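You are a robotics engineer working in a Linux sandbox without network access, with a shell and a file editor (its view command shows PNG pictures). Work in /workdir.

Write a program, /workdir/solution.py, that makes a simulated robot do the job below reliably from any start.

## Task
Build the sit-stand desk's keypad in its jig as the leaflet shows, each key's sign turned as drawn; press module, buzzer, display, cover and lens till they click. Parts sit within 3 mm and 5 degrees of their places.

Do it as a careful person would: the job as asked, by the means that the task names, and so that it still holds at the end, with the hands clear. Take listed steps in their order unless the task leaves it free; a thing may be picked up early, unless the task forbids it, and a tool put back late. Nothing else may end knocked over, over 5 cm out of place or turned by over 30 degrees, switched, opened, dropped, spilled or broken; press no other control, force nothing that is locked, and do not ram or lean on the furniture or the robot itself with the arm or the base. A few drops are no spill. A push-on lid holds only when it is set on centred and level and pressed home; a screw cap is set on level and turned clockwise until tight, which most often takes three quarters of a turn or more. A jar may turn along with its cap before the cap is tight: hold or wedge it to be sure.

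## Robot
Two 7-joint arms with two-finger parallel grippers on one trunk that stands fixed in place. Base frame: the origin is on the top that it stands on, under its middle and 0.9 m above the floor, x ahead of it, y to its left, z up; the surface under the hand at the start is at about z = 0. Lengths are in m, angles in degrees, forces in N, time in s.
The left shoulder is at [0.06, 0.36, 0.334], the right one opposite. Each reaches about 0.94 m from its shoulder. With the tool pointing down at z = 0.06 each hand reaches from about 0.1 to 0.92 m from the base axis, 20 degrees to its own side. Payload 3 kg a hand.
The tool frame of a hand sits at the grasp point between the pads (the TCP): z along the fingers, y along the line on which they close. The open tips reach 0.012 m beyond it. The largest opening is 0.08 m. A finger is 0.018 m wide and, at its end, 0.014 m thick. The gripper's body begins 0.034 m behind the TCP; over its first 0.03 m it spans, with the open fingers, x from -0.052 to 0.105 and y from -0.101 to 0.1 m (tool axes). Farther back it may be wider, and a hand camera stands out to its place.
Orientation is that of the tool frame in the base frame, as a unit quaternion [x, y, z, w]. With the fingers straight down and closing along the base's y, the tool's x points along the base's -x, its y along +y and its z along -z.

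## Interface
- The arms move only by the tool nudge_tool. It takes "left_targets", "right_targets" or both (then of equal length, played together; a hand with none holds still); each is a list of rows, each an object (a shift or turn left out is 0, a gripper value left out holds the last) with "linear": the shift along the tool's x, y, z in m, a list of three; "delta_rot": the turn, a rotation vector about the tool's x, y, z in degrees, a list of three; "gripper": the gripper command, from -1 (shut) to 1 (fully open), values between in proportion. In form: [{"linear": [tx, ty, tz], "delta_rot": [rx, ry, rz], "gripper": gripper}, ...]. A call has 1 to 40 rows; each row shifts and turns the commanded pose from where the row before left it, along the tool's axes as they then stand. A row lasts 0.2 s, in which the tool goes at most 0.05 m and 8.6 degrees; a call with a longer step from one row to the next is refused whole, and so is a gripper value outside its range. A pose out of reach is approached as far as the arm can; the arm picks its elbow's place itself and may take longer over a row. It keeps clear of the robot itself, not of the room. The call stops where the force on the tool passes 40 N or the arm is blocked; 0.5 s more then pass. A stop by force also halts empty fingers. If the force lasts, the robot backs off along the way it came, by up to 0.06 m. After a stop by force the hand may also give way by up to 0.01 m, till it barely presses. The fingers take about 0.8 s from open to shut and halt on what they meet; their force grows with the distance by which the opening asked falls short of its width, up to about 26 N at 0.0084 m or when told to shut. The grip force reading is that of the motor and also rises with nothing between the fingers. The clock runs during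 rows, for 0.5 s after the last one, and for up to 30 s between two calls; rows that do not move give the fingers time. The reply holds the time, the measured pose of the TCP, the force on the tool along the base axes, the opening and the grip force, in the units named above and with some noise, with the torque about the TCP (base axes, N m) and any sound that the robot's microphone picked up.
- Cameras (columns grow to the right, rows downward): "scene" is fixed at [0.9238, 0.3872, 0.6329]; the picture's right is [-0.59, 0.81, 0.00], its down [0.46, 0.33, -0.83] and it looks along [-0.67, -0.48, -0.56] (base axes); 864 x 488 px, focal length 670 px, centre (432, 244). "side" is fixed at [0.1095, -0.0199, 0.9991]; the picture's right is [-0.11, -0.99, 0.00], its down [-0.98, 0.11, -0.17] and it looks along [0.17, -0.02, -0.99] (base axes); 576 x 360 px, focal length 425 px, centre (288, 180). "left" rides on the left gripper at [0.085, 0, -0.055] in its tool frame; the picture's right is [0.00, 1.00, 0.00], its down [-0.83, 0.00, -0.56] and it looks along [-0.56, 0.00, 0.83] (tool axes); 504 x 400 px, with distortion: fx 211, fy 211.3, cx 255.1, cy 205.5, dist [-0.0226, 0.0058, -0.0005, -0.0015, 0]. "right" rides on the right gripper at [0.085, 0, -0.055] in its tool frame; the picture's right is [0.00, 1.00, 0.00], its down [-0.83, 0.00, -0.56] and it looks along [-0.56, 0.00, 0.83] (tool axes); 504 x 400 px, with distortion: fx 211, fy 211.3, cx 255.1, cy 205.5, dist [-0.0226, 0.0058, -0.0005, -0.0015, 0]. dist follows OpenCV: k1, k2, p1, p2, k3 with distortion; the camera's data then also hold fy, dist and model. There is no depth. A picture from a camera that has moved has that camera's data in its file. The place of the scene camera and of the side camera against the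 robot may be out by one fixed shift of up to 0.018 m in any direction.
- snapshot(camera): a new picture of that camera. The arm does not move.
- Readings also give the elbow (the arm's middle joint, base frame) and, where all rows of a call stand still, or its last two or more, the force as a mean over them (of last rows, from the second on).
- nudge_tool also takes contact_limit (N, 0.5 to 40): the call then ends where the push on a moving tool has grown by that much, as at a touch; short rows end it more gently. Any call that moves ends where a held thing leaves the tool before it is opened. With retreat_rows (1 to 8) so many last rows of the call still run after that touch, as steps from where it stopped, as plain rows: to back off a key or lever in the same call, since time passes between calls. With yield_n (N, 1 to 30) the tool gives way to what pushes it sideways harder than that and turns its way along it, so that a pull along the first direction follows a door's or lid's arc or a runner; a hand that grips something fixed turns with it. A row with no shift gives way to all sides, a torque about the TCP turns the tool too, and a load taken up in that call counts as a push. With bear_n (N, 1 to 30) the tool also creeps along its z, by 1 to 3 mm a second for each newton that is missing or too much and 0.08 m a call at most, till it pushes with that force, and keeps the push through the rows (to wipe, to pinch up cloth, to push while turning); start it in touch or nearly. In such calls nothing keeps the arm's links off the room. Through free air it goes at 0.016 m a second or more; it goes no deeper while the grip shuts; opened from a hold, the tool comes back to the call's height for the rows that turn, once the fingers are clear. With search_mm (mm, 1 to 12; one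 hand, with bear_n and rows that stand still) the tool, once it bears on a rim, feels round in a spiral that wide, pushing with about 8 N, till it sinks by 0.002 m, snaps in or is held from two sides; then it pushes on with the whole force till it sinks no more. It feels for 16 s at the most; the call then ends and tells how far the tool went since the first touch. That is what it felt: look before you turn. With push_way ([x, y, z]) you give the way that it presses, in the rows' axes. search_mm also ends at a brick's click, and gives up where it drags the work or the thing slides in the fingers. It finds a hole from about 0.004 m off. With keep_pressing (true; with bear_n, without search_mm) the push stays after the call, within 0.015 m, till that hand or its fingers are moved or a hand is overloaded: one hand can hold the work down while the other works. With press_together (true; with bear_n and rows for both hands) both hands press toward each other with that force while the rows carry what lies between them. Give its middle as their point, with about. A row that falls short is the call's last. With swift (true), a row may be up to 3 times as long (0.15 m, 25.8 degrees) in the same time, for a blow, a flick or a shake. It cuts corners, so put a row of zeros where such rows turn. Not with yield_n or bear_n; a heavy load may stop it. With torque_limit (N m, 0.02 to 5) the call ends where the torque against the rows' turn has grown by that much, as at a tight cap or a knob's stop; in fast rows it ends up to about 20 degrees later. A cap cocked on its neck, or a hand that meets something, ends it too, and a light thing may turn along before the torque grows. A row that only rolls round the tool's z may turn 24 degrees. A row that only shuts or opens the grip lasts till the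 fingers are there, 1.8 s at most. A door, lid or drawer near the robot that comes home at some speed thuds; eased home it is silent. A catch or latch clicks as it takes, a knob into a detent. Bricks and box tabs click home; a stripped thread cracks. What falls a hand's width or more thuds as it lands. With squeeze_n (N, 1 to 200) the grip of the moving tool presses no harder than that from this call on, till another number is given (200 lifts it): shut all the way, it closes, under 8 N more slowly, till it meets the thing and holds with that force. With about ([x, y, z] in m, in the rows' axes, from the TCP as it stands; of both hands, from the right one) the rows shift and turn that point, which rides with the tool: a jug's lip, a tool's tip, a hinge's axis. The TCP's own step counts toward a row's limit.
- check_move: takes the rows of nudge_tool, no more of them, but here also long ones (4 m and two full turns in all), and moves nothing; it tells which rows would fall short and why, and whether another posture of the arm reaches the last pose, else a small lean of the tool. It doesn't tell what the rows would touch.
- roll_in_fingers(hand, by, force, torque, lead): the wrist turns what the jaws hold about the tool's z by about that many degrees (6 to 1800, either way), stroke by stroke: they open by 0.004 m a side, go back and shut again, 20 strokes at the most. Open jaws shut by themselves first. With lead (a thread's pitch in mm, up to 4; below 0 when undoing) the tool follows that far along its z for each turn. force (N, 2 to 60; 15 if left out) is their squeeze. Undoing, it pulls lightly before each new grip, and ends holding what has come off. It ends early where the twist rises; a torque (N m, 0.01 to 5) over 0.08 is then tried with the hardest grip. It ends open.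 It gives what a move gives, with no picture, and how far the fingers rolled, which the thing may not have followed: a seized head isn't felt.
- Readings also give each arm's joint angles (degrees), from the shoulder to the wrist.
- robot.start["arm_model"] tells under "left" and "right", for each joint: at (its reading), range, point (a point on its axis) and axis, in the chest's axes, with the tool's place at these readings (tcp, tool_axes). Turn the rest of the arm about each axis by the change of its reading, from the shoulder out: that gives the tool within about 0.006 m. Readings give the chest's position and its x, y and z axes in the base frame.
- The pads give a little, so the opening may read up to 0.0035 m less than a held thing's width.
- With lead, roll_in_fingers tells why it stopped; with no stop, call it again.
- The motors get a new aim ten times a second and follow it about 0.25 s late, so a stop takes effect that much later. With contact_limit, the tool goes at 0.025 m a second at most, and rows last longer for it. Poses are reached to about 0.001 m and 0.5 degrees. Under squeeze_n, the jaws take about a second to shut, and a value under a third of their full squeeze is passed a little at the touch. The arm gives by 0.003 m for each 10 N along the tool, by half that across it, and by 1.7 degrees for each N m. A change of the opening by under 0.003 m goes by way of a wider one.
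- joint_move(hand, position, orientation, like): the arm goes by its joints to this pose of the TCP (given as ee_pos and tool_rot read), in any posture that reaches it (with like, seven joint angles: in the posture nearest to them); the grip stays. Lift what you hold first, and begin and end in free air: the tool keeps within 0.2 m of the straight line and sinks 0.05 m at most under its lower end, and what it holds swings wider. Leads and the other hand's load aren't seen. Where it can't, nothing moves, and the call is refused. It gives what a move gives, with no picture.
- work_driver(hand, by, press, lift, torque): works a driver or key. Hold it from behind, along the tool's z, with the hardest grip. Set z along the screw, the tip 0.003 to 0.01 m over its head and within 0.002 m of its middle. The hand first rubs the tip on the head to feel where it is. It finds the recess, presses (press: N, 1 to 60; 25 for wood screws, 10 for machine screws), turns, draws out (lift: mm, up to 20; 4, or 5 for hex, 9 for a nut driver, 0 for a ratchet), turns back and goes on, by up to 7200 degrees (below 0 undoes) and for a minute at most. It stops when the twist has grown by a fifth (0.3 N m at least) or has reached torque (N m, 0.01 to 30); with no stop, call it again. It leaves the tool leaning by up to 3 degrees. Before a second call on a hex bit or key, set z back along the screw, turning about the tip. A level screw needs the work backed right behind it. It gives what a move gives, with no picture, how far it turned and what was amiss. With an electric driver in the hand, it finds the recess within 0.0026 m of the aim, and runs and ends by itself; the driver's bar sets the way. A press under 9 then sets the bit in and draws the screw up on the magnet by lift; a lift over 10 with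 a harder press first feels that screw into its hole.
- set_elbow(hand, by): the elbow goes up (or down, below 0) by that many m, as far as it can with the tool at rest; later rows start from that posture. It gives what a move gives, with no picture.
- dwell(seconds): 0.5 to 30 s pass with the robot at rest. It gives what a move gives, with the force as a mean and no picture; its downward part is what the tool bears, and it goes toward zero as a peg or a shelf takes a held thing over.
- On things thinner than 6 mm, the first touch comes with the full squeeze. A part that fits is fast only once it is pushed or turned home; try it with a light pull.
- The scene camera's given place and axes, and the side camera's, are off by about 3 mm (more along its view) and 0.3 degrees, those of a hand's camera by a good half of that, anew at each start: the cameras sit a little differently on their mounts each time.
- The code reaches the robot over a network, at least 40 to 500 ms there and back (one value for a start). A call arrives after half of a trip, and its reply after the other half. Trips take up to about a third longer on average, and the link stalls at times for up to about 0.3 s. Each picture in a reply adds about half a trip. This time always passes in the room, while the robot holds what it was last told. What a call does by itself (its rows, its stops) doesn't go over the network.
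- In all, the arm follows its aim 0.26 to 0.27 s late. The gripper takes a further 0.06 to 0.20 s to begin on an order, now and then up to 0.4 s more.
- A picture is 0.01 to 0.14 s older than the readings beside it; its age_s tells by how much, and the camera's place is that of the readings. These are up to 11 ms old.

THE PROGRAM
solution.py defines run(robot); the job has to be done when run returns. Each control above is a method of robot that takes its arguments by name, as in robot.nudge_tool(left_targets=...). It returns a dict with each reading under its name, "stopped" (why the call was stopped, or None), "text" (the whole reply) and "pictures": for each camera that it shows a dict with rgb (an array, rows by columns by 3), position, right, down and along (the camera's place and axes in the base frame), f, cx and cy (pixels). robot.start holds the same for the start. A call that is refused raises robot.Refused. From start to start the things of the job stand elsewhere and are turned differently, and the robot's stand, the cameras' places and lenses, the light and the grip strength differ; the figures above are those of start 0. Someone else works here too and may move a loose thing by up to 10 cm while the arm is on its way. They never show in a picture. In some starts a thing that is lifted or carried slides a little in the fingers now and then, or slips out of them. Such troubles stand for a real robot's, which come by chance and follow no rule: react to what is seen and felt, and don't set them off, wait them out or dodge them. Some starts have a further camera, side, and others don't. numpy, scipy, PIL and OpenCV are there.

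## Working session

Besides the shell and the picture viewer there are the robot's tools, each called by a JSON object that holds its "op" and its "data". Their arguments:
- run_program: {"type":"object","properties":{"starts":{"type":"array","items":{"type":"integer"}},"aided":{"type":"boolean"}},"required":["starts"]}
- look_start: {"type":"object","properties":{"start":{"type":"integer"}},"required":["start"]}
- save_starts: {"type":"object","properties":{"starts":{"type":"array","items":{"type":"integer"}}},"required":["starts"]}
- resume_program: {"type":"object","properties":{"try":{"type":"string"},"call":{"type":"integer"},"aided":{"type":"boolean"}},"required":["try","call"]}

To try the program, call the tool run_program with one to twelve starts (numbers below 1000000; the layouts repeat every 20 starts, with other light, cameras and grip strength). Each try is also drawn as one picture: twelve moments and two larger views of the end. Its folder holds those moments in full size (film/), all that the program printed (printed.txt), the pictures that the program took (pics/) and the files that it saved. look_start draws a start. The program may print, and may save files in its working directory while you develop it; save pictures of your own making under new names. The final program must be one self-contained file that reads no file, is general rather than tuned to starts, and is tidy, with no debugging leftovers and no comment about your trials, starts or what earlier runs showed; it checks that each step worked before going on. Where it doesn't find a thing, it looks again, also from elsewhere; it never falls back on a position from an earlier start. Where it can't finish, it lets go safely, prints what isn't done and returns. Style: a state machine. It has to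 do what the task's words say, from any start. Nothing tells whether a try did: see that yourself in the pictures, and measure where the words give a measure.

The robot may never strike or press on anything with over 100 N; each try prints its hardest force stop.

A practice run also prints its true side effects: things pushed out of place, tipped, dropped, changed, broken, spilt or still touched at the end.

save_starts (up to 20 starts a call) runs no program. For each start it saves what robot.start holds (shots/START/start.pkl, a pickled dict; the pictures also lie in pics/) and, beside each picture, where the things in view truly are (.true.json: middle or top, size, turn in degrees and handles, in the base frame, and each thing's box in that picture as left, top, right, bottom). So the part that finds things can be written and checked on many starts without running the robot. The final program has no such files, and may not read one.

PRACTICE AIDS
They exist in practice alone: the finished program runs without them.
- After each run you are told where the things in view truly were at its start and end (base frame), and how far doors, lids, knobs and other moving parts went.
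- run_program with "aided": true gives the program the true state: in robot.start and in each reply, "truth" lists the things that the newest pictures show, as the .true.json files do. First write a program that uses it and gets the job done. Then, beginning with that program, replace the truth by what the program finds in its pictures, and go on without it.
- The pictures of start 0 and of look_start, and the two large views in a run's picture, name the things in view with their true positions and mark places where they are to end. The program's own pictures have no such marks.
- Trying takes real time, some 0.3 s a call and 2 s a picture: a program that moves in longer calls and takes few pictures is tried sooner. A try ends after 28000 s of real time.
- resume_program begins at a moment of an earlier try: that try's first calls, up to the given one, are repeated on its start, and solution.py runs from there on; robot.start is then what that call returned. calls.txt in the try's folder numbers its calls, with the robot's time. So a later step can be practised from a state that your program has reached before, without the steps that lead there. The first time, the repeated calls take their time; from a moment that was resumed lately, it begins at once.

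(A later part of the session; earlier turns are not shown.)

{"op": "run_program", "data": {"starts": [75,66,84,87,77,78,79,95,86,80,81,83], "aided": true}}

```text
start 75: the program ran to its end; ended at 916 s after 834 calls; force stops 0; side effects: none; picture: runs/039_start75/film.png
truly, at the start (base frame, m): circuit board middle [0.43, 0.085, 0.019], turned -90.0 degrees; key dome middle [0.21, 0.203, 0.013], turned 146.0 degrees; key dome middle [0.293, 0.102, 0.013], turned -85.0 degrees; key dome middle [0.247, -0.183, 0.013], turned -78.0 degrees; key dome middle [0.271, 0.232, 0.013], turned -113.0 degrees; key frame middle [0.34, -0.015, 0.013], turned -90.0 degrees; arrow keycap middle [0.189, -0.205, 0.014], turned 96.0 degrees; arrow keycap middle [0.31, -0.111, 0.016], turned -94.0 degrees; sit keycap middle [0.273, -0.32, 0.016], turned -75.0 degrees; stand keycap middle [0.329, -0.163, 0.016], turned -23.0 degrees; radio module middle [0.364, 0.255, 0.013], turned -112.0 degrees; buzzer middle [0.485, -0.039, 0.005], turned -45.0 degrees; height display middle [0.263, 0.325, 0.005], turned -11.0 degrees; keypad cover middle [0.43, -0.185, 0.015], turned -90.0 degrees; display lens middle [0.34, -0.312, 0.019], turned -90.0 degrees; spray bottle trigger middle [0.716, 0.23, 0.225], turned to -0.0 degrees (shut 0.0, open 20.0)
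truly, at the end (base frame, m): circuit board middle [0.251, -0.05, 0.017], turned -90.0 degrees; key dome middle [0.25, -0.062, 0.021], turned 146.0 degrees; key dome middle [0.251, -0.028, 0.021], turned -160.0 degrees; key dome middle [0.251, -0.13, 0.021], turned -61.0 degrees; key dome middle [0.251, -0.096, 0.021], turned -114.0 degrees; key frame middle [0.25, -0.078, 0.021], turned -90.0 degrees; arrow keycap middle [0.25, -0.061, 0.03], turned 90.0 degrees; arrow keycap middle [0.25, -0.028, 0.03], turned -90.0 degrees; sit keycap middle [0.25, -0.096, 0.03], turned -90.0 degrees; stand keycap middle [0.251, -0.129, 0.03], turned -90.0 degrees; radio module middle [0.236, 0.039, 0.021], turned -90.0 degrees; height display middle [0.261, 0.018, 0.021], turned -90.0 degrees; keypad cover middle [0.25, -0.05, 0.023], turned -90.0 degrees; display lens middle [0.26, 0.018, 0.031], turned 90.0 degrees; sponge middle [0.43, 0.41, 0.016]; blue microfibre cloth middle [0.609, -0.55, 0.009]
truly, parts that move: spray bottle trigger turns from 0 (shut) to 20 (open) degrees: -0 at the start, -0 to -0 on the way, -0 at the end
display: the fingers did not close on it
The keypad is built.

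start 66: the program ran to its end; ended at 941 s after 701 calls; force stops 0; side effects: none; picture: runs/039_start66/film.png
truly, at the start (base frame, m): circuit board middle [0.43, 0.085, 0.019], turned -90.0 degrees; key dome middle [0.205, 0.174, 0.013], turned 43.0 degrees; key dome middle [0.342, 0.33, 0.005], turned 96.0 degrees; key dome middle [0.383, 0.205, 0.013], turned 71.0 degrees; key dome middle [0.304, 0.227, 0.013], turned 160.0 degrees; key frame middle [0.355, 0.036, 0.013], turned -85.0 degrees; arrow keycap middle [0.432, -0.338, 0.016], turned 27.0 degrees; arrow keycap middle [0.295, -0.285, 0.016], turned 97.0 degrees; sit keycap middle [0.331, -0.201, 0.016], turned -117.0 degrees; stand keycap middle [0.348, -0.439, 0.008], turned 126.0 degrees; radio module middle [0.375, -0.141, 0.013], turned 121.0 degrees; buzzer middle [0.484, 0.109, 0.005], turned 85.0 degrees; height display middle [0.201, 0.246, 0.013], turned -120.0 degrees; keypad cover middle [0.43, -0.185, 0.015], turned -90.0 degrees; display lens middle [0.34, -0.312, 0.019], turned -90.0 degrees; spray bottle trigger middle [0.671, 0.258, 0.225], turned to -0.0 degrees (shut 0.0, open 20.0)
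truly, at the end (base frame, m): circuit board middle [0.251, -0.051, 0.017], turned -90.0 degrees; key dome middle [0.251, -0.131, 0.021], turned 96.0 degrees; key dome middle [0.25, -0.097, 0.021], turned 71.0 degrees; key dome middle [0.251, -0.063, 0.021], turned 160.0 degrees; key frame middle [0.251, -0.08, 0.021], turned -90.0 degrees; arrow keycap middle [0.251, -0.029, 0.03], turned -90.0 degrees; arrow keycap middle [0.25, -0.063, 0.03], turned 90.0 degrees; sit keycap middle [0.251, -0.097, 0.03], turned -90.0 degrees; stand keycap middle [0.251, -0.131, 0.03], turned -90.0 degrees; radio module middle [0.236, 0.038, 0.021], turned -90.0 degrees; buzzer middle [0.236, 0.006, 0.021], turned -6.0 degrees; height display middle [0.26, 0.017, 0.021], turned -90.0 degrees; keypad cover middle [0.25, -0.05, 0.023], turned -90.0 degrees; display lens middle [0.26, 0.018, 0.031], turned -90.0 degrees; sponge middle [0.43, 0.41, 0.016]; blue microfibre cloth middle [0.609, -0.55, 0.009]
truly, parts that move: spray bottle trigger turns from 0 (shut) to 20 (open) degrees: -0 at the start, -0 to -0 on the way, -0 at the end
The keypad is built.

start 84: the program ran to its end; ended at 958 s after 815 calls; force stops 0; side effects: none; picture: runs/039_start84/film.png
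truly, at the start (base frame, m): circuit board middle [0.43, 0.185, 0.019], turned -90.0 degrees; key dome middle [0.485, 0.055, 0.005], turned 66.0 degrees; key dome middle [0.328, 0.373, 0.008], turned 175.0 degrees; key dome middle [0.311, 0.316, 0.013], turned 12.0 degrees; key dome middle [0.199, 0.191, 0.013], turned 62.0 degrees; key frame middle [0.339, 0.051, 0.013], turned 113.0 degrees; arrow keycap middle [0.277, -0.365, 0.008], turned -51.0 degrees; arrow keycap middle [0.358, -0.072, 0.016], turned -56.0 degrees; sit keycap middle [0.332, -0.144, 0.016], turned -178.0 degrees; stand keycap middle [0.27, -0.274, 0.013], turned -121.0 degrees; radio module middle [0.309, 0.175, 0.013], turned -16.0 degrees; buzzer middle [0.494, 0.127, 0.005], turned -168.0 degrees; height display middle [0.372, 0.369, 0.011], turned -94.0 degrees; keypad cover middle [0.443, -0.096, 0.015], turned 89.0 degrees; display lens middle [0.34, -0.212, 0.019], turned -90.0 degrees; spray bottle trigger middle [0.742, 0.386, 0.225], turned to -0.0 degrees (shut 0.0, open 20.0)
truly, at the end (base frame, m): circuit board middle [0.25, 0.049, 0.017], turned -90.0 degrees; key dome middle [0.25, 0.003, 0.021], turned 155.0 degrees; key dome middle [0.25, -0.031, 0.021], turned 102.0 degrees; key dome middle [0.25, 0.037, 0.021], turned 12.0 degrees; key dome middle [0.25, 0.071, 0.021], turned -29.0 degrees; key frame middle [0.25, 0.02, 0.021], turned 90.0 degrees; arrow keycap middle [0.25, 0.037, 0.03], turned 90.0 degrees; arrow keycap middle [0.25, 0.071, 0.03], turned -90.0 degrees; sit keycap middle [0.25, 0.003, 0.03], turned -90.0 degrees; stand keycap middle [0.25, -0.031, 0.03], turned -90.0 degrees; radio module middle [0.236, 0.138, 0.021], turned -90.0 degrees; buzzer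 middle [0.236, 0.106, 0.021], turned 100.0 degrees; height display middle [0.26, 0.117, 0.021], turned 90.0 degrees; keypad cover middle [0.25, 0.05, 0.023], turned -90.0 degrees; display lens middle [0.259, 0.118, 0.031], turned -90.0 degrees; sponge middle [0.43, 0.51, 0.016]
truly, parts that move: spray bottle trigger turns from 0 (shut) to 20 (open) degrees: -0 at the start, -0 to -0 on the way, -0 at the end
The keypad is built.

start 87: the program ran to its end; ended at 1149 s after 950 calls; force stops 1, the hardest at 40 N; side effects: none; picture: runs/039_start87/film.png
truly, at the start (base frame, m): circuit board middle [0.43, 0.185, 0.019], turned -90.0 degrees; key dome middle [0.3, 0.326, 0.013], turned -1.0 degrees; key dome middle [0.23, 0.3, 0.013], turned 38.0 degrees; key dome middle [0.335, -0.039, 0.013], turned -34.0 degrees; key dome middle [0.186, 0.233, 0.008], turned 90.0 degrees; key frame middle [0.354, 0.171, 0.013], turned -90.0 degrees; arrow keycap middle [0.252, -0.312, 0.008], turned 136.0 degrees; arrow keycap middle [0.216, -0.266, 0.015], turned 161.0 degrees; sit keycap middle [0.26, -0.195, 0.016], turned 103.0 degrees; stand keycap middle [0.365, -0.123, 0.016], turned -40.0 degrees; radio module middle [0.267, 0.351, 0.013], turned 152.0 degrees; buzzer middle [0.355, 0.293, 0.013], turned 46.0 degrees; height display middle [0.339, 0.378, 0.009], turned 19.0 degrees; keypad cover middle [0.43, -0.085, 0.015], turned -90.0 degrees; display lens middle [0.34, -0.212, 0.019], turned -90.0 degrees; spray bottle trigger middle [0.707, 0.34, 0.225], turned to -0.0 degrees (shut 0.0, open 20.0)
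truly, at the end (base frame, m): circuit board middle [0.251, 0.05, 0.017], turned -90.0 degrees; key dome middle [0.251, 0.038, 0.021], turned 29.0 degrees; key dome middle [0.25, 0.004, 0.021], turned 9.0 degrees; key dome middle [0.251, 0.072, 0.021], turned 11.0 degrees; key dome middle [0.251, -0.03, 0.021], turned 137.0 degrees; key frame middle [0.25, 0.021, 0.021], turned -90.0 degrees; arrow keycap middle [0.25, 0.073, 0.03], turned -90.0 degrees; arrow keycap middle [0.25, 0.039, 0.03], turned 90.0 degrees; sit keycap middle [0.25, 0.004, 0.03], turned -90.0 degrees; stand keycap middle [0.25, -0.03, 0.03], turned -90.0 degrees; radio module middle [0.236, 0.139, 0.021], turned 90.0 degrees; buzzer middle [0.236, 0.107, 0.021], turned 49.0 degrees; height display middle [0.261, 0.118, 0.021], turned 90.0 degrees; keypad cover middle [0.25, 0.05, 0.023], turned -90.0 degrees; display lens middle [0.26, 0.119, 0.031], turned -90.0 degrees; sponge middle [0.43, 0.51, 0.016]
truly, parts that move: spray bottle trigger turns from 0 (shut) to 20 (open) degrees: -0 at the start, -0 to -0 on the way, -0 at the end
display: the fingers did not close on it
display: the fingers met something on the way down
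key dome: stopped in row 22 (right hand): the held thing left the tool; the commanded pose is now the measured
The keypad is built.

start 77: the program ran to its end; ended at 1889 s after 1268 calls; force stops 0; side effects: none; picture: runs/039_start77/film.png
truly, at the start (base frame, m): circuit board middle [0.43, 0.085, 0.019], turned -90.0 degrees; key dome middle [0.183, 0.011, 0.008], turned -94.0 degrees; key dome middle [0.176, -0.112, 0.005], turned 49.0 degrees; key dome middle [0.195, 0.287, 0.005], turned 136.0 degrees; key dome middle [0.393, 0.258, 0.013], turned -63.0 degrees; key frame middle [0.34, -0.015, 0.013], turned -90.0 degrees; arrow keycap middle [0.305, -0.241, 0.016], turned 60.0 degrees; arrow keycap middle [0.21, -0.296, 0.016], turned -23.0 degrees; sit keycap middle [0.202, -0.347, 0.016], turned 16.0 degrees; stand keycap middle [0.219, -0.227, 0.016], turned -123.0 degrees; radio module middle [0.485, -0.025, 0.005], turned -85.0 degrees; buzzer middle [0.201, 0.05, 0.013], turned -83.0 degrees; height display middle [0.205, 0.159, 0.013], turned -58.0 degrees; keypad cover middle [0.43, -0.185, 0.015], turned -90.0 degrees; display lens middle [0.34, -0.312, 0.019], turned -90.0 degrees; spray bottle trigger middle [0.667, 0.262, 0.225], turned to -0.0 degrees (shut 0.0, open 20.0)
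truly, at the end (base frame, m): circuit board middle [0.25, -0.05, 0.017], turned -90.0 degrees; key dome middle [0.25, -0.063, 0.021], turned 109.0 degrees; key dome middle [0.25, -0.13, 0.021], turned 63.0 degrees; key dome middle [0.25, -0.096, 0.021], turned 98.0 degrees; key dome middle [0.25, -0.028, 0.021], turned -154.0 degrees; key frame middle [0.249, -0.079, 0.021], turned -90.0 degrees; arrow keycap middle [0.246, -0.028, 0.03], turned -90.0 degrees; arrow keycap middle [0.247, -0.062, 0.031], turned 90.0 degrees; sit keycap middle [0.247, -0.096, 0.03], turned -90.0 degrees; stand keycap middle [0.248, -0.131, 0.03], turned -90.0 degrees; radio module middle [0.235, 0.039, 0.021], turned 90.0 degrees; buzzer middle [0.235, 0.007, 0.021], turned -173.0 degrees; height display middle [0.26, 0.018, 0.021], turned 90.0 degrees; keypad cover middle [0.231, -0.057, 0.031], turned -89.0 degrees; display lens middle [0.34, -0.312, 0.019], turned -90.0 degrees; sponge middle [0.43, 0.41, 0.016]
truly, parts that move: spray bottle trigger turns from 0 (shut) to 20 (open) degrees: -0 at the start, -0 to -0 on the way, -0 at the end
key dome: stopped in row 1 (right hand): the held thing left the tool; the commanded pose is now the measured 
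cover: stopped in row 9 (left hand): the held thing left the tool; the commanded pose is now the measured one
The cover is not to be found.
Not done: cover, lens

start 78: the program ran to its end; ended at 874 s after 868 calls; force stops 0; side effects: none; picture: runs/039_start78/film.png
truly, at the start (base frame, m): circuit board middle [0.43, 0.185, 0.019], turned -90.0 degrees; key dome middle [0.256, 0.261, 0.013], turned -127.0 degrees; key dome middle [0.345, 0.369, 0.008], turned 0.0 degrees; key dome middle [0.483, 0.195, 0.005], turned -166.0 degrees; key dome middle [0.381, 0.189, 0.013], turned -159.0 degrees; key frame middle [0.34, 0.085, 0.013], turned -90.0 degrees; arrow keycap middle [0.305, -0.093, 0.016], turned -63.0 degrees; arrow keycap middle [0.359, -0.15, 0.016], turned -92.0 degrees; sit keycap middle [0.281, -0.192, 0.016], turned -34.0 degrees; stand keycap middle [0.22, -0.162, 0.016], turned -108.0 degrees; radio module middle [0.202, 0.31, 0.013], turned 69.0 degrees; buzzer middle [0.252, 0.347, 0.013], turned -79.0 degrees; height display middle [0.315, 0.239, 0.013], turned 16.0 degrees; keypad cover middle [0.442, -0.056, 0.015], turned 79.0 degrees; display lens middle [0.34, -0.212, 0.019], turned -90.0 degrees; spray bottle trigger middle [0.709, 0.37, 0.225], turned to -0.0 degrees (shut 0.0, open 20.0)
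truly, at the end (base frame, m): circuit board middle [0.25, 0.049, 0.017], turned -90.0 degrees; key dome middle [0.25, 0.037, 0.021], turned -127.0 degrees; key dome middle [0.25, -0.031, 0.021], turned -82.0 degrees; key dome middle [0.25, 0.003, 0.021], turned 101.0 degrees; key dome middle [0.25, 0.071, 0.021], turned 126.0 degrees; key frame middle [0.25, 0.021, 0.021], turned -90.0 degrees; arrow keycap middle [0.25, 0.072, 0.03], turned -90.0 degrees; arrow keycap middle [0.25, 0.038, 0.03], turned 90.0 degrees; sit keycap middle [0.25, 0.004, 0.03], turned -90.0 degrees; stand keycap middle [0.249, -0.03, 0.03], turned -90.0 degrees; radio module middle [0.236, 0.138, 0.021], turned 90.0 degrees; height display middle [0.26, 0.117, 0.021], turned 90.0 degrees; keypad cover middle [0.25, 0.049, 0.023], turned -90.0 degrees; display lens middle [0.26, 0.117, 0.031], turned -90.0 degrees; sponge middle [0.43, 0.51, 0.016]; blue microfibre cloth middle [0.609, -0.45, 0.009]
truly, parts that move: spray bottle trigger turns from 0 (shut) to 20 (open) degrees: -0 at the start, -0 to -0 on the way, -0 at the end
The keypad is built.

start 79: the program ran to its end; ended at 950 s after 695 calls; force stops 0; side effects: none; picture: runs/039_start79/film.png
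truly, at the start (base frame, m): circuit board middle [0.43, 0.185, 0.019], turned -90.0 degrees; key dome middle [0.485, 0.179, 0.005], turned 150.0 degrees; key dome middle [0.337, 0.37, 0.005], turned 180.0 degrees; key dome middle [0.315, -0.045, 0.013], turned 170.0 degrees; key dome middle [0.294, 0.183, 0.013], turned 8.0 degrees; key frame middle [0.34, 0.085, 0.013], turned -90.0 degrees; arrow keycap middle [0.228, -0.242, 0.016], turned -56.0 degrees; arrow keycap middle [0.337, -0.084, 0.016], turned -79.0 degrees; sit keycap middle [0.202, -0.12, 0.016], turned -5.0 degrees; stand keycap middle [0.284, -0.1, 0.016], turned 119.0 degrees; radio module middle [0.291, 0.255, 0.013], turned 126.0 degrees; buzzer middle [0.371, 0.286, 0.013], turned 24.0 degrees; height display middle [0.365, 0.226, 0.013], turned 167.0 degrees; keypad cover middle [0.43, -0.085, 0.015], turned -90.0 degrees; display lens middle [0.34, -0.212, 0.019], turned -90.0 degrees; spray bottle trigger middle [0.69, 0.33, 0.225], turned to -0.0 degrees (shut 0.0, open 20.0)
truly, at the end (base frame, m): circuit board middle [0.249, 0.05, 0.017], turned -90.0 degrees; key dome middle [0.249, 0.005, 0.021], turned 60.0 degrees; key dome middle [0.249, -0.029, 0.021], turned -179.0 degrees; key dome middle [0.249, 0.072, 0.021], turned -126.0 degrees; key dome middle [0.249, 0.038, 0.021], turned 9.0 degrees; key frame middle [0.249, 0.022, 0.021], turned -90.0 degrees; arrow keycap middle [0.249, 0.039, 0.03], turned 90.0 degrees; arrow keycap middle [0.249, 0.073, 0.03], turned -90.0 degrees; sit keycap middle [0.249, 0.005, 0.03], turned -90.0 degrees; stand keycap middle [0.249, -0.029, 0.03], turned -90.0 degrees; radio module middle [0.235, 0.139, 0.021], turned 90.0 degrees;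 height display middle [0.259, 0.118, 0.021], turned 90.0 degrees; keypad cover middle [0.25, 0.05, 0.023], turned -90.0 degrees; display lens middle [0.26, 0.118, 0.031], turned -91.0 degrees; sponge middle [0.43, 0.51, 0.016]; blue microfibre cloth middle [0.609, -0.45, 0.009]
truly, parts that move: spray bottle trigger turns from 0 (shut) to 20 (open) degrees: -0 at the start, -0 to -0 on the way, -0 at the end
The keypad is built.

start 95: the program ran to its end; ended at 939 s after 1714 calls; force stops 0; side effects: none; picture: runs/039_start95/film.png
truly, at the start (base frame, m): circuit board middle [0.43, 0.085, 0.019], turned -90.0 degrees; key dome middle [0.21, 0.203, 0.013], turned 146.0 degrees; key dome middle [0.293, 0.102, 0.013], turned -85.0 degrees; key dome middle [0.247, -0.183, 0.013], turned -77.0 degrees; key dome middle [0.271, 0.232, 0.013], turned -113.0 degrees; key frame middle [0.34, -0.015, 0.013], turned -90.0 degrees; arrow keycap middle [0.189, -0.205, 0.014], turned 96.0 degrees; arrow keycap middle [0.31, -0.111, 0.016], turned -94.0 degrees; sit keycap middle [0.273, -0.32, 0.016], turned -75.0 degrees; stand keycap middle [0.329, -0.163, 0.016], turned -23.0 degrees; radio module middle [0.364, 0.255, 0.013], turned -112.0 degrees; buzzer middle [0.485, -0.039, 0.005], turned -45.0 degrees; height display middle [0.263, 0.325, 0.005], turned -11.0 degrees; keypad cover middle [0.43, -0.185, 0.015], turned -90.0 degrees; display lens middle [0.34, -0.312, 0.019], turned -90.0 degrees; spray bottle trigger middle [0.716, 0.231, 0.225], turned to -0.0 degrees (shut 0.0, open 20.0)
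truly, at the end (base frame, m): circuit board middle [0.25, -0.05, 0.017], turned -90.0 degrees; key dome middle [0.249, -0.13, 0.021], turned 178.0 degrees; key dome middle [0.25, -0.028, 0.021], turned -25.0 degrees; key dome middle [0.25, -0.062, 0.021], turned -78.0 degrees; key dome middle [0.249, -0.096, 0.021], turned -114.0 degrees; key frame middle [0.249, -0.079, 0.021], turned -90.0 degrees; arrow keycap middle [0.249, -0.061, 0.03], turned 90.0 degrees; arrow keycap middle [0.25, -0.028, 0.03], turned -90.0 degrees; sit keycap middle [0.25, -0.096, 0.03], turned -90.0 degrees; stand keycap middle [0.249, -0.13, 0.03], turned -90.0 degrees; radio module middle [0.236, 0.039, 0.021], turned -90.0 degrees; height display middle [0.26, 0.018, 0.021], turned -90.0 degrees; keypad cover middle [0.25, -0.05, 0.023], turned -90.0 degrees; display lens middle [0.26, 0.018, 0.031], turned -91.0 degrees; sponge middle [0.43, 0.41, 0.016]; blue microfibre cloth middle [0.609, -0.55, 0.009]
truly, parts that move: spray bottle trigger turns from 0 (shut) to 20 (open) degrees: -0 at the start, -0 to -0 on the way, -0 at the end
display: the fingers did not get all the way down
The keypad is built.

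start 86: the program ran to its end; ended at 827 s after 724 calls; force stops 0; side effects: none; picture: runs/039_start86/film.png
truly, at the start (base frame, m): circuit board middle [0.43, 0.085, 0.019], turned -90.0 degrees; key dome middle [0.205, 0.174, 0.013], turned 42.0 degrees; key dome middle [0.342, 0.33, 0.005], turned 96.0 degrees; key dome middle [0.383, 0.205, 0.013], turned 71.0 degrees; key dome middle [0.304, 0.227, 0.013], turned 159.0 degrees; key frame middle [0.355, 0.036, 0.013], turned -85.0 degrees; arrow keycap middle [0.432, -0.338, 0.016], turned 27.0 degrees; arrow keycap middle [0.295, -0.285, 0.016], turned 97.0 degrees; sit keycap middle [0.331, -0.201, 0.016], turned -117.0 degrees; stand keycap middle [0.348, -0.439, 0.008], turned 126.0 degrees; radio module middle [0.375, -0.141, 0.013], turned 121.0 degrees; buzzer middle [0.484, 0.109, 0.005], turned 84.0 degrees; height display middle [0.201, 0.246, 0.013], turned -120.0 degrees; keypad cover middle [0.43, -0.185, 0.015], turned -90.0 degrees; display lens middle [0.34, -0.312, 0.019], turned -90.0 degrees; spray bottle trigger middle [0.671, 0.258, 0.225], turned to -0.0 degrees (shut 0.0, open 20.0)
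truly, at the end (base frame, m): circuit board middle [0.25, -0.05, 0.017], turned -90.0 degrees; key dome middle [0.249, -0.13, 0.021], turned 96.0 degrees; key frame middle [0.25, -0.079, 0.021], turned -90.0 degrees; arrow keycap middle [0.25, -0.028, 0.03], turned -91.0 degrees; arrow keycap middle [0.25, -0.062, 0.03], turned 90.0 degrees; sit keycap middle [0.249, -0.096, 0.03], turned -90.0 degrees; stand keycap middle [0.249, -0.131, 0.03], turned -90.0 degrees; radio module middle [0.236, 0.039, 0.021], turned -90.0 degrees; buzzer middle [0.236, 0.007, 0.021], turned -7.0 degrees; height display middle [0.26, 0.017, 0.021], turned -90.0 degrees; keypad cover middle [0.25, -0.05, 0.023], turned -91.0 degrees; display lens middle [0.261, 0.018, 0.031], turned -91.0 degrees; sponge middle [0.43, 0.41, 0.016]; blue microfibre cloth middle [0.609, -0.55, 0.009]; yellow terry cloth middle [0.321, 0.919, -0.047]
truly, parts that move: spray bottle trigger turns from 0 (shut) to 20 (open) degrees: -0 at the start, -0 to -0 on the way, -0 at the end
The keypad is built.

start 80: the program ran to its end; ended at 1053 s after 756 calls; force stops 0; side effects: none; picture: runs/039_start80/film.png
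truly, at the start (base frame, m): circuit board middle [0.43, 0.085, 0.019], turned -90.0 degrees; key dome middle [0.428, -0.05, 0.013], turned -112.0 degrees; key dome middle [0.367, 0.257, 0.013], turned 53.0 degrees; key dome middle [0.262, 0.181, 0.013], turned 91.0 degrees; key dome middle [0.305, 0.059, 0.013], turned -161.0 degrees; key frame middle [0.214, 0.258, 0.013], turned -15.0 degrees; arrow keycap middle [0.327, -0.077, 0.016], turned -171.0 degrees; arrow keycap middle [0.2, -0.346, 0.016], turned -29.0 degrees; sit keycap middle [0.341, -0.143, 0.016], turned 82.0 degrees; stand keycap middle [0.358, -0.005, 0.016], turned 141.0 degrees; radio module middle [0.336, 0.106, 0.013], turned -151.0 degrees; buzzer middle [0.368, 0.151, 0.013], turned -95.0 degrees; height display middle [0.284, 0.107, 0.013], turned -11.0 degrees; keypad cover middle [0.453, -0.18, 0.015], turned 87.0 degrees; display lens middle [0.34, -0.312, 0.019], turned -90.0 degrees; keypad leaflet middle [0.626, -0.059, 0.133], turned -94.0 degrees
truly, at the end (base frame, m): circuit board middle [0.251, -0.05, 0.017], turned -90.0 degrees; key dome middle [0.252, -0.061, 0.021], turned -112.0 degrees; key dome middle [0.251, -0.13, 0.021], turned -37.0 degrees; key dome middle [0.251, -0.096, 0.021], turned 91.0 degrees; key dome middle [0.251, -0.028, 0.021], turned 124.0 degrees; key frame middle [0.251, -0.079, 0.021], turned -90.0 degrees; arrow keycap middle [0.251, -0.028, 0.03], turned -90.0 degrees; arrow keycap middle [0.251, -0.062, 0.03], turned 90.0 degrees; sit keycap middle [0.251, -0.096, 0.03], turned -90.0 degrees; stand keycap middle [0.251, -0.13, 0.03], turned -89.0 degrees; radio module middle [0.236, 0.039, 0.021], turned -90.0 degrees; buzzer middle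 [0.236, 0.007, 0.021], turned -96.0 degrees; height display middle [0.261, 0.018, 0.021], turned 91.0 degrees; keypad cover middle [0.251, -0.05, 0.023], turned -89.0 degrees; display lens middle [0.26, 0.018, 0.031], turned -89.0 degrees; blue microfibre cloth middle [0.609, -0.55, 0.009]
truly, parts that move: spray bottle trigger turns from 0 (shut) to 20 (open) degrees: -0 at the start, -0 to -0 on the way, -0 at the end
The keypad is built.

start 81: the program ran to its end; ended at 1327 s after 1148 calls; force stops 0; side effects: none; picture: runs/039_start81/film.png
truly, at the start (base frame, m): circuit board middle [0.43, 0.185, 0.019], turned -90.0 degrees; key dome middle [0.239, 0.281, 0.013], turned 90.0 degrees; key dome middle [0.389, 0.057, 0.013], turned -119.0 degrees; key dome middle [0.374, 0.006, 0.013], turned -109.0 degrees; key dome middle [0.337, 0.246, 0.013], turned 18.0 degrees; key frame middle [0.245, 0.359, 0.013], turned -174.0 degrees; arrow keycap middle [0.353, -0.052, 0.016], turned -42.0 degrees; arrow keycap middle [0.265, -0.31, 0.008], turned -172.0 degrees; sit keycap middle [0.428, 0.052, 0.016], turned -103.0 degrees; stand keycap middle [0.371, -0.112, 0.016], turned 26.0 degrees; radio module middle [0.339, 0.107, 0.013], turned 54.0 degrees; buzzer middle [0.325, 0.045, 0.013], turned 61.0 degrees; height display middle [0.29, -0.084, 0.013], turned -5.0 degrees; keypad cover middle [0.43, -0.085, 0.015], turned -90.0 degrees; display lens middle [0.34, -0.212, 0.019], turned -90.0 degrees; keypad leaflet middle [0.609, 0.014, 0.133], turned -86.0 degrees
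truly, at the end (base frame, m): circuit board middle [0.249, 0.05, 0.017], turned -90.0 degrees; key dome middle [0.248, -0.03, 0.021], turned 75.0 degrees; key dome middle [0.249, 0.038, 0.021], turned -165.0 degrees; key dome middle [0.25, 0.072, 0.021], turned -169.0 degrees; key dome middle [0.249, 0.004, 0.021], turned 16.0 degrees; key frame middle [0.25, 0.021, 0.021], turned -91.0 degrees; arrow keycap middle [0.25, 0.072, 0.03], turned -91.0 degrees; arrow keycap middle [0.25, 0.038, 0.03], turned 89.0 degrees; sit keycap middle [0.25, 0.004, 0.03], turned -91.0 degrees; stand keycap middle [0.249, -0.03, 0.03], turned -91.0 degrees; radio module middle [0.236, 0.139, 0.021], turned 89.0 degrees; buzzer middle [0.235, 0.107, 0.021], turned 58.0 degrees; height display middle [0.26, 0.118, 0.021], turned 90.0 degrees; keypad cover middle [0.25, 0.05, 0.023], turned -91.0 degrees; display lens middle [0.26, 0.118, 0.031], turned -91.0 degrees; sponge middle [0.43, 0.51, 0.016]
key frame: stopped in row 7 (right hand): the held thing left the tool; the commanded pose is now the measured
key frame: the fingers did not close on it
The right arm keeps its posture: it found no way there; nothing moved
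cover: stopped in row 8 (left hand): the held thing left the tool; the commanded pose is now the measured one
The keypad is built.

start 83: the program ran to its end; ended at 867 s after 792 calls; force stops 0; side effects: none; picture: runs/039_start83/film.png
truly, at the start (base frame, m): circuit board middle [0.43, 0.185, 0.019], turned -90.0 degrees; key dome middle [0.316, 0.346, 0.013], turned 17.0 degrees; key dome middle [0.198, 0.29, 0.013], turned 20.0 degrees; key dome middle [0.358, 0.322, 0.013], turned -6.0 degrees; key dome middle [0.216, 0.203, 0.013], turned -14.0 degrees; key frame middle [0.331, 0.059, 0.013], turned -84.0 degrees; arrow keycap middle [0.359, -0.063, 0.016], turned 19.0 degrees; arrow keycap middle [0.243, -0.186, 0.016], turned -34.0 degrees; sit keycap middle [0.357, -0.156, 0.016], turned 152.0 degrees; stand keycap middle [0.38, -0.301, 0.008], turned 65.0 degrees; radio module middle [0.39, 0.328, 0.013], turned 58.0 degrees; buzzer middle [0.271, 0.321, 0.013], turned -55.0 degrees; height display middle [0.281, 0.191, 0.013], turned 37.0 degrees; keypad cover middle [0.43, -0.085, 0.015], turned -90.0 degrees; display lens middle [0.34, -0.212, 0.019], turned -90.0 degrees; spray bottle trigger middle [0.699, 0.339, 0.225], turned to -0.0 degrees (shut 0.0, open 20.0)
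truly, at the end (base frame, m): circuit board middle [0.251, 0.05, 0.017], turned -90.0 degrees; key dome middle [0.251, 0.005, 0.021], turned 62.0 degrees; key dome middle [0.251, -0.03, 0.021], turned -27.0 degrees; key dome middle [0.251, 0.038, 0.021], turned -103.0 degrees; key dome middle [0.251, 0.073, 0.021], turned -89.0 degrees; key frame middle [0.251, 0.021, 0.021], turned -90.0 degrees; arrow keycap middle [0.25, 0.072, 0.03], turned -90.0 degrees; arrow keycap middle [0.251, 0.038, 0.03], turned 90.0 degrees; sit keycap middle [0.25, 0.004, 0.03], turned -90.0 degrees; stand keycap middle [0.25, -0.03, 0.03], turned -90.0 degrees; radio module middle [0.236, 0.139, 0.021], turned 91.0 degrees; buzzer middle [0.236, 0.107, 0.021], turned -55.0 degrees; height display middle [0.261, 0.118, 0.021], turned 90.0 degrees; keypad cover middle [0.25, 0.05, 0.023], turned -90.0 degrees; display lens middle [0.26, 0.118, 0.031], turned -90.0 degrees; sponge middle [0.43, 0.51, 0.016]
truly, parts that move: spray bottle trigger turns from 0 (shut) to 20 (open) degrees: -0 at the start, -0 to -0 on the way, -0 at the end
The keypad is built.
```

```bash
cd /workdir; python3 dev/summ.py 039
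```

```text
== 039_start66 real s 1032 cpu s 72 calls 701
  survey 162, board/r 72, module/r 44, buzzer/l 54, display/r 59, dome/r 40, dome/r 40, dome/r 41, dome/r 41, frame/r 49, arrow/r 50 w1, arrow/l 64 c8, sit/l 45 w1, stand/r 64 w1, cover/r 49, lens/r 58 [L382 PRESS1], survey 0 [L411  L413:The keypad is built.]
== 039_start75 real s 1077 cpu s 87 calls 834
  survey 135, board/r 64, module/r 34, buzzer/r 35, display/r 107 c6 [L91 INSPE4 RECOV1 LAY_D1 L104:the fingers did not close on it], dome/r 35, dome/r 34, dome/r 41 w1, dome/l 50, frame/l 38, arrow/l 37 w1, arrow/l 72 w1 [L316 INSPE2 LAY_D1], sit/l 38 w1, stand/l 41 w1, cover/l 39, lens/r 108 [L439 INSPE3 LAY_D1 SEARC1 PRESS1], survey 0 [L498  L500:The keypad is built.]
== 039_start77 real s 1656 cpu s 200 calls 1268
  survey 180, board/r 77, module/r 50, buzzer/r 44, display/r 47, dome/l 55, dome/r 169 [L268 INSPE3 LAY_D2 RECOV1 SEARC2 L300:stopped in row 1 (right hand): the held thing le], dome/r 199 [L390 SEARC1 INSPE2 LAY_D1], dome/l 243 [L491 INSPE5 LAY_D3 SEARC3], frame/l 52, arrow/l 55 w1, arrow/l 99 w1 [L761 INSPE2 LAY_D1], sit/l 95 w1 [L840 INSPE2 LAY_D1], stand/l 54 w1, cover/l 446 [L966 RECOV1 SEARC6 L1004:stopped in row 9 (left hand): the held thing lef; L1101:The cover is not to be found.; L1104:cover, lens]
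== 039_start78 real s 1042 cpu s 83 calls 868
  survey 122, board/r 62, module/r 65 [L43 INSPE2 LAY_D1], buzzer/r 102 [L85 INSPE2 SEARC2], display/r 35 c8, dome/r 35 w1, dome/r 30, dome/l 51 w1, dome/l 68 [L229 INSPE2 LAY_D1 SEARC1], frame/l 38 w1, arrow/l 35 w1, arrow/l 50 w1, sit/l 38 w1, stand/l 36 w1, cover/l 49, lens/r 49 [L444 PRESS1], survey 0 [L474  L476:The keypad is built.]
== 039_start79 real s 1041 cpu s 73 calls 695
  survey 168, board/r 75, module/r 43, buzzer/l 53, display/l 44, dome/l 45, dome/l 49 w1, dome/l 44, dome/l 46, frame/l 55 w1, arrow/l 48 w1, arrow/l 48, sit/l 52 w1, stand/l 56 w1, cover/l 59 w1, lens/l 58 [L384 PRESS1], survey 0 [L413  L415:The keypad is built.]
== 039_start80 real s 1136 cpu s 75 calls 756
  survey 164, board/r 75, module/r 44, buzzer/r 42, display/r 49 w1, dome/r 41, dome/r 48 w1, dome/r 44, dome/l 58 w1, frame/r 76 w1, arrow/r 52 w1, arrow/r 94 w1 [L285 INSPE2 LAY_D1], sit/r 63 w1, stand/r 53 w1, cover/r 74 [L381 INSPE2], lens/r 68 w1 [L419 PRESS1], survey 0 [L452  L454:The keypad is built.]
== 039_start81 real s 1392 cpu s 116 calls 1147
  survey 157, board/l 145 [L20 SEARC1], module/r 113 [L43 SEARC1], buzzer/r 39, display/r 40, dome/r 40, dome/r 42, dome/r 39, dome/r 44, frame/r 307 w1 c112 [L218 INSPE5 CARRY2 RECOV2 SEARC2 LAY_D1 L244:stopped in row 7 (right hand): the held thing le; L287:the fingers did not close on it; L395:it found no way there; nothing moved; unw], arrow/r 48 w1, arrow/l 76 w1, sit/l 54 w1, stand/l 51 w1, cover/l 87 [L533 INSPE2 CARRY2 RECOV1 SEARC1 L557:stopped in row 8 (left hand): the held thing lef], lens/l 39, survey 0 [L609  L611:The keypad is built.]
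== 039_start83 real s 1043 cpu s 81 calls 792
  survey 125, board/r 68 w1, module/r 32, buzzer/r 29, display/r 61 [L96 INSPE2 LAY_D1], dome/r 31, dome/l 54 [L158 INSPE2 SEARC1], dome/r 43, dome/r 73 w1 [L212 INSPE2 LAY_D1], frame/r 41 w1, arrow/r 47 w2, arrow/l 54 w1, sit/l 50 w1 [L340  unw], stand/r 50 w1, cover/r 57 [L394  unw], lens/r 42 [L432 PRESS1], survey 0 [L462  L464:The keypad is built.]
== 039_start84 real s 1075 cpu s 92 calls 815
  survey 139, board/r 67, module/r 38, buzzer/l 144 c7 [L72 INSPE4 LAY_D2 SEARC2], display/l 44, dome/r 52, dome/r 35, dome/r 38, dome/l 85 [L244 INSPE2 LAY_D1 SEARC1], frame/l 40, arrow/l 39 w1, arrow/l 41, sit/l 43 w1, stand/l 36, cover/l 56, lens/r 54 [L452 PRESS1], survey 0 [L481  L483:The keypad is built.]
== 039_start86 real s 981 cpu s 72 calls 724
  survey 135, board/r 66, module/r 37, buzzer/l 45, display/r 49, dome/r 33, dome/r 34, dome/r 40 w1, dome/r 37, frame/r 48 w1, arrow/r 43 w1, arrow/l 62 w1 c6, sit/l 39 w1, stand/r 58 w1, cover/r 40, lens/r 55 w1 [L395 PRESS1], survey 0 [L429  L431:The keypad is built.]
== 039_start87 real s 1230 cpu s 104 calls 950
  survey 145, board/r 69, module/r 35, buzzer/r 35, display/l 183 [L98 INSPE6 RECOV2 LAY_D1 L115:the fingers did not close on it; L129:the fingers met something on the way down], dome/l 35, dome/r 47, dome/r 47 w1, dome/r 77 [L241 INSPE2 LAY_D1 RECOV1 SEARC1 L257:stopped in row 22 (right hand): the held thing l], frame/r 47 w1, arrow/r 114 w1 c45 [L319 INSPE2 LAY_D1], arrow/r 110 w1 c7 [L407 INSPE2 LAY_D1 SEARC1 unw], sit/l 66 w1, stand/l 38, cover/l 45, lens/l 50 [L546 PRESS1], survey 0 [L577  L579:The keypad is built.]
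== 039_start95 real s 1382 cpu s 139 calls 1714
  survey 121, board/r 62, module/r 30, buzzer/r 32, display/l 230 c807 [L90 INSPE20 RECOV1 LAY_D1 L108:the fingers did not get all the way down; unw], dome/l 31, dome/l 33, dome/r 64 [L1052 INSPE2 SEARC1], dome/r 39 [L1082 INSPE2], frame/r 34, arrow/r 34 w1, arrow/l 83 w2 [L1166 INSPE2 LAY_D1], sit/l 36 w1, stand/l 38 w1, cover/l 36, lens/l 30, survey 0 [L1318  L1320:The keypad is built.]
```

```bash
cd /workdir; sed -n 966,1106p runs/039_start77/log.txt | cut -c1-190 | grep -v 'check\]' | head -90
```

```text
NEXT_STEP #927 t=1417.2 cpu=113 left stand key
REVIEW #927 t=1417.2 cpu=113 left cover
   [928 nudge] head pan, tilt: [-5.7, 60.6]
   [931 nudge] head pan, tilt: [-5.7, 60.6]
   [935 nudge] head pan, tilt: [-5.7, 60.6]
   guide key frame 29.21 -0.27 0.83 0.00 0.01 0.42
   placed arrow key -0.43 -0.47 0.56 -1.94 1.15 0.74 0.84 2
   guide key frame 29.21 -0.27 0.86 0.00 0.01 0.42
   placed arrow key 0.27 0.07 0.48 0.67 -0.29 0.29 0.82 2
   guide key frame 29.20 -0.27 0.88 0.00 0.01 0.42
   placed sit key 0.39 -0.20 0.43 -0.29 -1.76 0.09 0.84 2
   guide key frame 29.20 -0.27 0.90 0.00 0.01 0.42
   placed stand key 0.31 -0.09 0.33 0.41 -0.07 0.34 0.78 2
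CHOOSE_GRASP #936 t=1426.8 cpu=114 left cover
   plan left cover direct cost 0.6 open 72 grasp 430.01 -184.71 26.00 -0.00 0.00 -90.01
INSPECT #938 t=1426.8 cpu=114 left cover
   [939 nudge] head pan, tilt: [-5.7, 60.6]
   [942 nudge] head pan, tilt: [-5.7, 60.6]
   [945 nudge] head pan, tilt: [-5.7, 60.6]
   measure cover 429.98 -184.99 9.00 0.01 -0.00 -89.60 0.76 moved 0.3 2
CHOOSE_GRASP #946 t=1438.3 cpu=114 left cover
   plan left cover direct cost -0.9 open 72 grasp 429.98 -184.99 26.00 0.01 -0.00 -89.60
PICK #947 t=1438.3 cpu=114 left cover
   [948 nudge] head pan, tilt: [-5.7, 60.6]
   [949 nudge] head pan, tilt: [-5.7, 60.6]
   feel True  {'limit': 4, 'step': 0.004} 429.70 -185.50 32.00 -0.00 0.16 -89.92 [0.3, 0.0, 0.8]
   [950 nudge] head pan, tilt: [-5.7, 60.6]
   [951 nudge] head pan, tilt: [-5.7, 60.6]
   settle [-0.1, -0.1, -0.1] 0.3
   [952 nudge] head pan, tilt: [-5.7, 60.6]
   feel True  {'limit': 4} 430.00 -185.00 26.60 -0.00 0.16 -89.35 [0.3, -0.9, -0.1]
   [953 nudge] head pan, tilt: [-5.7, 60.6]
   [954 nudge] head pan, tilt: [-5.7, 60.6]
   closed 57.6
   [955 nudge] head pan, tilt: [-5.7, 60.6]
   feel True  {'limit': 8, 'step': 0.004} 429.80 -184.80 38.20 -0.00 0.16 -89.27 [-0.5, -0.3, -1.0]
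CARRY #955 t=1453.9 cpu=115 left cover
   [957 nudge] head pan, tilt: [-5.7, 60.6] | stopped in row 9 (left hand): the held thing left the tool; the commanded pose is now the measured one
PRINT cover: stopped in row 9 (left hand): the held thing left the tool; the commanded pose is now the measured one
RECOVER #957 t=1457.2 cpu=115 left cover
   [958 nudge] head pan, tilt: [-5.7, 60.6]
   [959 nudge] head pan, tilt: [-5.7, 60.6]
   [960 nudge] head pan, tilt: [-5.7, 60.6]
CHOOSE_GRASP #960 t=1462.2 cpu=115 left cover
SEARCH #960 t=1462.2 cpu=115 left cover
   [963 nudge] head pan, tilt: [-5.7, 60.6]
   [967 nudge] head pan, tilt: [-5.7, 60.6]
CHOOSE_GRASP #968 t=1469.1 cpu=120 left cover
SEARCH #968 t=1469.1 cpu=120 left cover
   [969 nudge] head pan, tilt: [-5.7, 60.6]
   [972 nudge] head pan, tilt: [-5.7, 60.6]
   [976 nudge] head pan, tilt: [-5.7, 60.6]
   [980 nudge] head pan, tilt: [-5.7, 60.6]
   [984 nudge] head pan, tilt: [-5.7, 60.6]
   [988 nudge] head pan, tilt: [-5.7, 60.6]
   [992 nudge] head pan, tilt: [-5.7, 60.6]
   [996 nudge] head pan, tilt: [-5.7, 60.6]
   [1000 nudge] head pan, tilt: [-5.7, 60.6]
   [1004 nudge] head pan, tilt: [-5.7, 60.6]
   [1007 nudge] head pan, tilt: [-5.7, 60.6]
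   [1008 nudge] head pan, tilt: [-5.7, 60.6]
   [1011 nudge] head pan, tilt: [-5.7, 60.6]
   [1015 nudge] head pan, tilt: [-5.7, 60.6]
   [1019 nudge] head pan, tilt: [-5.7, 60.6]
   [1023 nudge] head pan, tilt: [-5.7, 60.6]
   [1027 nudge] head pan, tilt: [-5.7, 60.6]
   [1031 nudge] head pan, tilt: [-5.7, 60.6]
   [1035 nudge] head pan, tilt: [-5.7, 60.6]
   [1039 nudge] head pan, tilt: [-5.7, 60.6]
   [1043 nudge] head pan, tilt: [-5.7, 60.6]
CHOOSE_GRASP #1044 t=1563.7 cpu=142 right cover
SEARCH #1044 t=1563.7 cpu=142 right cover
   [1047 nudge] head pan, tilt: [-5.7, 60.6]
   [1051 nudge] head pan, tilt: [-5.7, 60.6]
   [1055 nudge] head pan, tilt: [-5.7, 60.6]
   [1059 nudge] head pan, tilt: [-5.7, 60.6]
   [1063 nudge] head pan, tilt: [-5.7, 60.6]
   [1067 nudge] head pan, tilt: [-5.7, 60.6]
   [1071 nudge] head pan, tilt: [-5.7, 60.6]
   [1075 nudge] head pan, tilt: [-5.7, 60.6]
   [1079 nudge] head pan, tilt: [-5.7, 60.6]
   [1082 nudge] head pan, tilt: [-5.7, 60.6]
   [1085 nudge] head pan, tilt: [-5.7, 60.6]
   [1089 nudge] head pan, tilt: [-5.7, 60.6]
   [1093 nudge] head pan, tilt: [-5.7, 60.6]
   [1097 nudge] head pan, tilt: [-5.7, 60.6]
   [1101 nudge] head pan, tilt: [-5.7, 60.6]
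   [1105 nudge] head pan, tilt: [-5.7, 60.6]
   [1109 nudge] head pan, tilt: [-5.7, 60.6]
   [1113 nudge] head pan, tilt: [-5.7, 60.6]
```

```bash
cd /workdir; sed -n 98,175p runs/039_start87/log.txt | cut -c1-220; grep -n -i 'force' runs/039_start87/log.txt | cut -c1-300 | head
```

```text
NEXT_STEP #232 t=283.2 cpu=59 right buzzer
CHOOSE_GRASP #232 t=283.2 cpu=59 right display
   plan left display shift cost 3.7 open 60 grasp 336.87 382.80 17.09 -42.25 -12.28 106.21
INSPECT #235 t=292.5 cpu=60 left display
   measure display 338.87 376.95 4.22 -7.80 6.49 19.17 0.68 moved 4.2 2
CHOOSE_GRASP #243 t=306.1 cpu=61 left display
   plan left display direct cost 2.1 open 60 grasp 340.71 379.15 20.27 -7.80 6.49 -70.83
INSPECT #244 t=306.1 cpu=61 left display
   measure display 338.73 377.52 4.62 -2.87 8.41 19.58 0.67 moved 0.7 2
CHOOSE_GRASP #251 t=319.5 cpu=62 left display
   plan left display direct cost -0.3 open 60 grasp 340.99 378.30 19.93 -2.87 8.41 -70.42
PICK #252 t=319.5 cpu=62 left display
   feel True  {'limit': 4, 'step': 0.004} 342.80 379.80 26.00 -2.90 8.64 -70.31 [-0.2, 0.1, 0.0]
   settle [-0.5, -0.2, -0.0] 0.3
   feel True  {'limit': 4} 341.10 377.50 20.20 -2.82 8.16 -70.31 [0.0, -0.2, 0.0]
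   closed 0.1
   [260 nudge] stopped in row 1 (left hand): the force on the tool passed its limit at 40 N (the readings are from after the stop); the commanded pose is now the measured one
PRINT display: the fingers did not close on it
RECOVER #260 t=336.1 cpu=62 left display
CHOOSE_GRASP #261 t=337.7 cpu=62 left display
   plan left display direct cost 2.3 open 60 grasp 340.99 378.30 19.93 -2.87 8.41 109.58
INSPECT #263 t=337.7 cpu=62 left display
   measure display 315.87 378.03 0.28 0.00 0.00 17.41 0.59 moved 23.3 2
CHOOSE_GRASP #270 t=350.3 cpu=63 left display
   plan left display shift cost 3.7 open 60 grasp 314.18 383.41 17.39 -46.76 -14.66 107.41
INSPECT #271 t=350.3 cpu=65 left display
   measure display 315.91 378.12 0.18 0.00 0.00 17.57 0.58 moved 0.1 2
CHOOSE_GRASP #280 t=379.1 cpu=66 left display
   plan left display shift cost 2.1 open 60 grasp 314.20 383.50 17.29 -46.71 -14.79 107.57
PICK #281 t=379.1 cpu=67 left display
   feel False  {'limit': 4, 'step': 0.004} 312.80 391.50 24.90 -46.96 -14.65 107.44 [-0.7, 0.5, 0.5]
PRINT display: the fingers met something on the way down
RECOVER #283 t=385.4 cpu=67 left display
CHOOSE_GRASP #284 t=387.0 cpu=67 left display
   plan left display shift cost 6.3 open 65 grasp 315.93 381.52 16.74 -38.00 0.29 89.57
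INSPECT #285 t=387.0 cpu=69 left display
   measure display 316.13 378.49 0.46 -0.00 0.00 17.05 0.68 moved 0.5 2
CHOOSE_GRASP #293 t=400.6 cpu=70 left display
   plan left display shift cost 4.8 open 65 grasp 316.17 381.16 16.07 -37.99 0.63 89.05
PICK #294 t=400.6 cpu=72 left display
   feel True  {'limit': 4, 'step': 0.004} 315.90 385.60 21.90 -37.64 0.56 89.31 [-0.2, -0.8, 0.4]
   settle [0.5, 0.6, -0.4] 0.3
   feel True  {'limit': 4} 316.90 381.30 16.50 -38.07 0.81 88.80 [-0.9, 0.2, 0.1]
   closed 49.7
   feel True  {'limit': 8, 'step': 0.004} 317.00 381.00 28.60 -38.07 0.81 88.80 [-0.4, -1.0, 0.4]
LAY_DOWN #302 t=414.9 cpu=72 left display
   feel True   339.70 36.90 29.40 33.10 -18.54 -119.55 [0.4, -0.6, 0.5]
   feel False  {'step': 0.001} 339.40 36.50 25.40 33.05 -18.70 -119.55 [0.6, -1.2, 1.3]
CHOOSE_GRASP #310 t=432.0 cpu=72 left display
   plan left display direct cost 0.9 open 60 grasp 340.79 38.95 24.86 -0.07 0.07 -119.54
INSPECT #312 t=432.0 cpu=72 left display
   measure display 344.65 44.98 8.89 0.59 -0.63 148.87 0.70 moved 7.2 2
CHOOSE_GRASP #319 t=437.1 cpu=72 left display
   plan left display direct cost -0.6 open 60 grasp 344.48 44.82 24.39 0.59 -0.63 -121.13
PICK #320 t=437.1 cpu=73 left display
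   feel True  {'limit': 4, 'step': 0.004} 344.30 46.30 31.90 0.85 -0.57 -121.33 [-0.2, 0.1, -0.7]
   settle [0.2, -0.0, -0.2] 0.3
   feel True  {'limit': 4} 344.70 44.90 23.60 0.39 -0.70 -121.33 [0.0, -0.3, -0.2]
   closed 45.2
   feel True  {'limit': 8, 'step': 0.004} 344.40 45.30 35.70 0.34 -0.60 -121.33 [-0.2, 1.0, 0.3]
CARRY #328 t=449.8 cpu=73 left display
   inhand [-0.0, -0.0, 0.4] [-0.0, 1.1, 0.0] 0.63 104
   inhand [0.2, -0.0, 0.2] [0.0, 1.5, 0.0] 0.62 104
   guide circuit board 0.04 0.77 -0.94 0.00 -0.00 0.19
INSERT #331 t=453.3 cpu=73 left display
   settle [0.3, 0.9, 0.3] 0.4
   [336 nudge] heard: snap
   feel False   -0.75 -0.15 0.80 0.08 -0.23 0.00 [0.6, 0.1, -0.6]
CHECK #338 t=462.5 cpu=73 left display
   guide circuit board -1.10 0.60 -1.03 0.00 0.01 0.07
   placed display 0.02 -0.29 0.43 1.62 -0.25 0.09 0.64 2
NEXT_STEP #343 t=466.4 cpu=73 left display
CHOOSE_GRASP #343 t=466.4 cpu=73 left key dome
   plan left key dome direct cost 0.3 open 30 grasp 335.31 -38.86 24.01 0.00 0.00 -135.00
INSPECT #345 t=466.4 cpu=73 left key dome
   measure key dome 335.04 -38.99 8.84 0.00 0.00 -0.01 0.80 moved 0.3 2
CHOOSE_GRASP #353 t=474.6 cpu=73 left key dome
   plan left key dome direct cost -1.3 open 30 grasp 335.04 -38.99 23.84 0.00 0.00 -135.01
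114:   [260 nudge] stopped in row 1 (left hand): the force on the tool passed its limit at 40 N (the readings are from after the stop); the commanded pose is now the measured one
```

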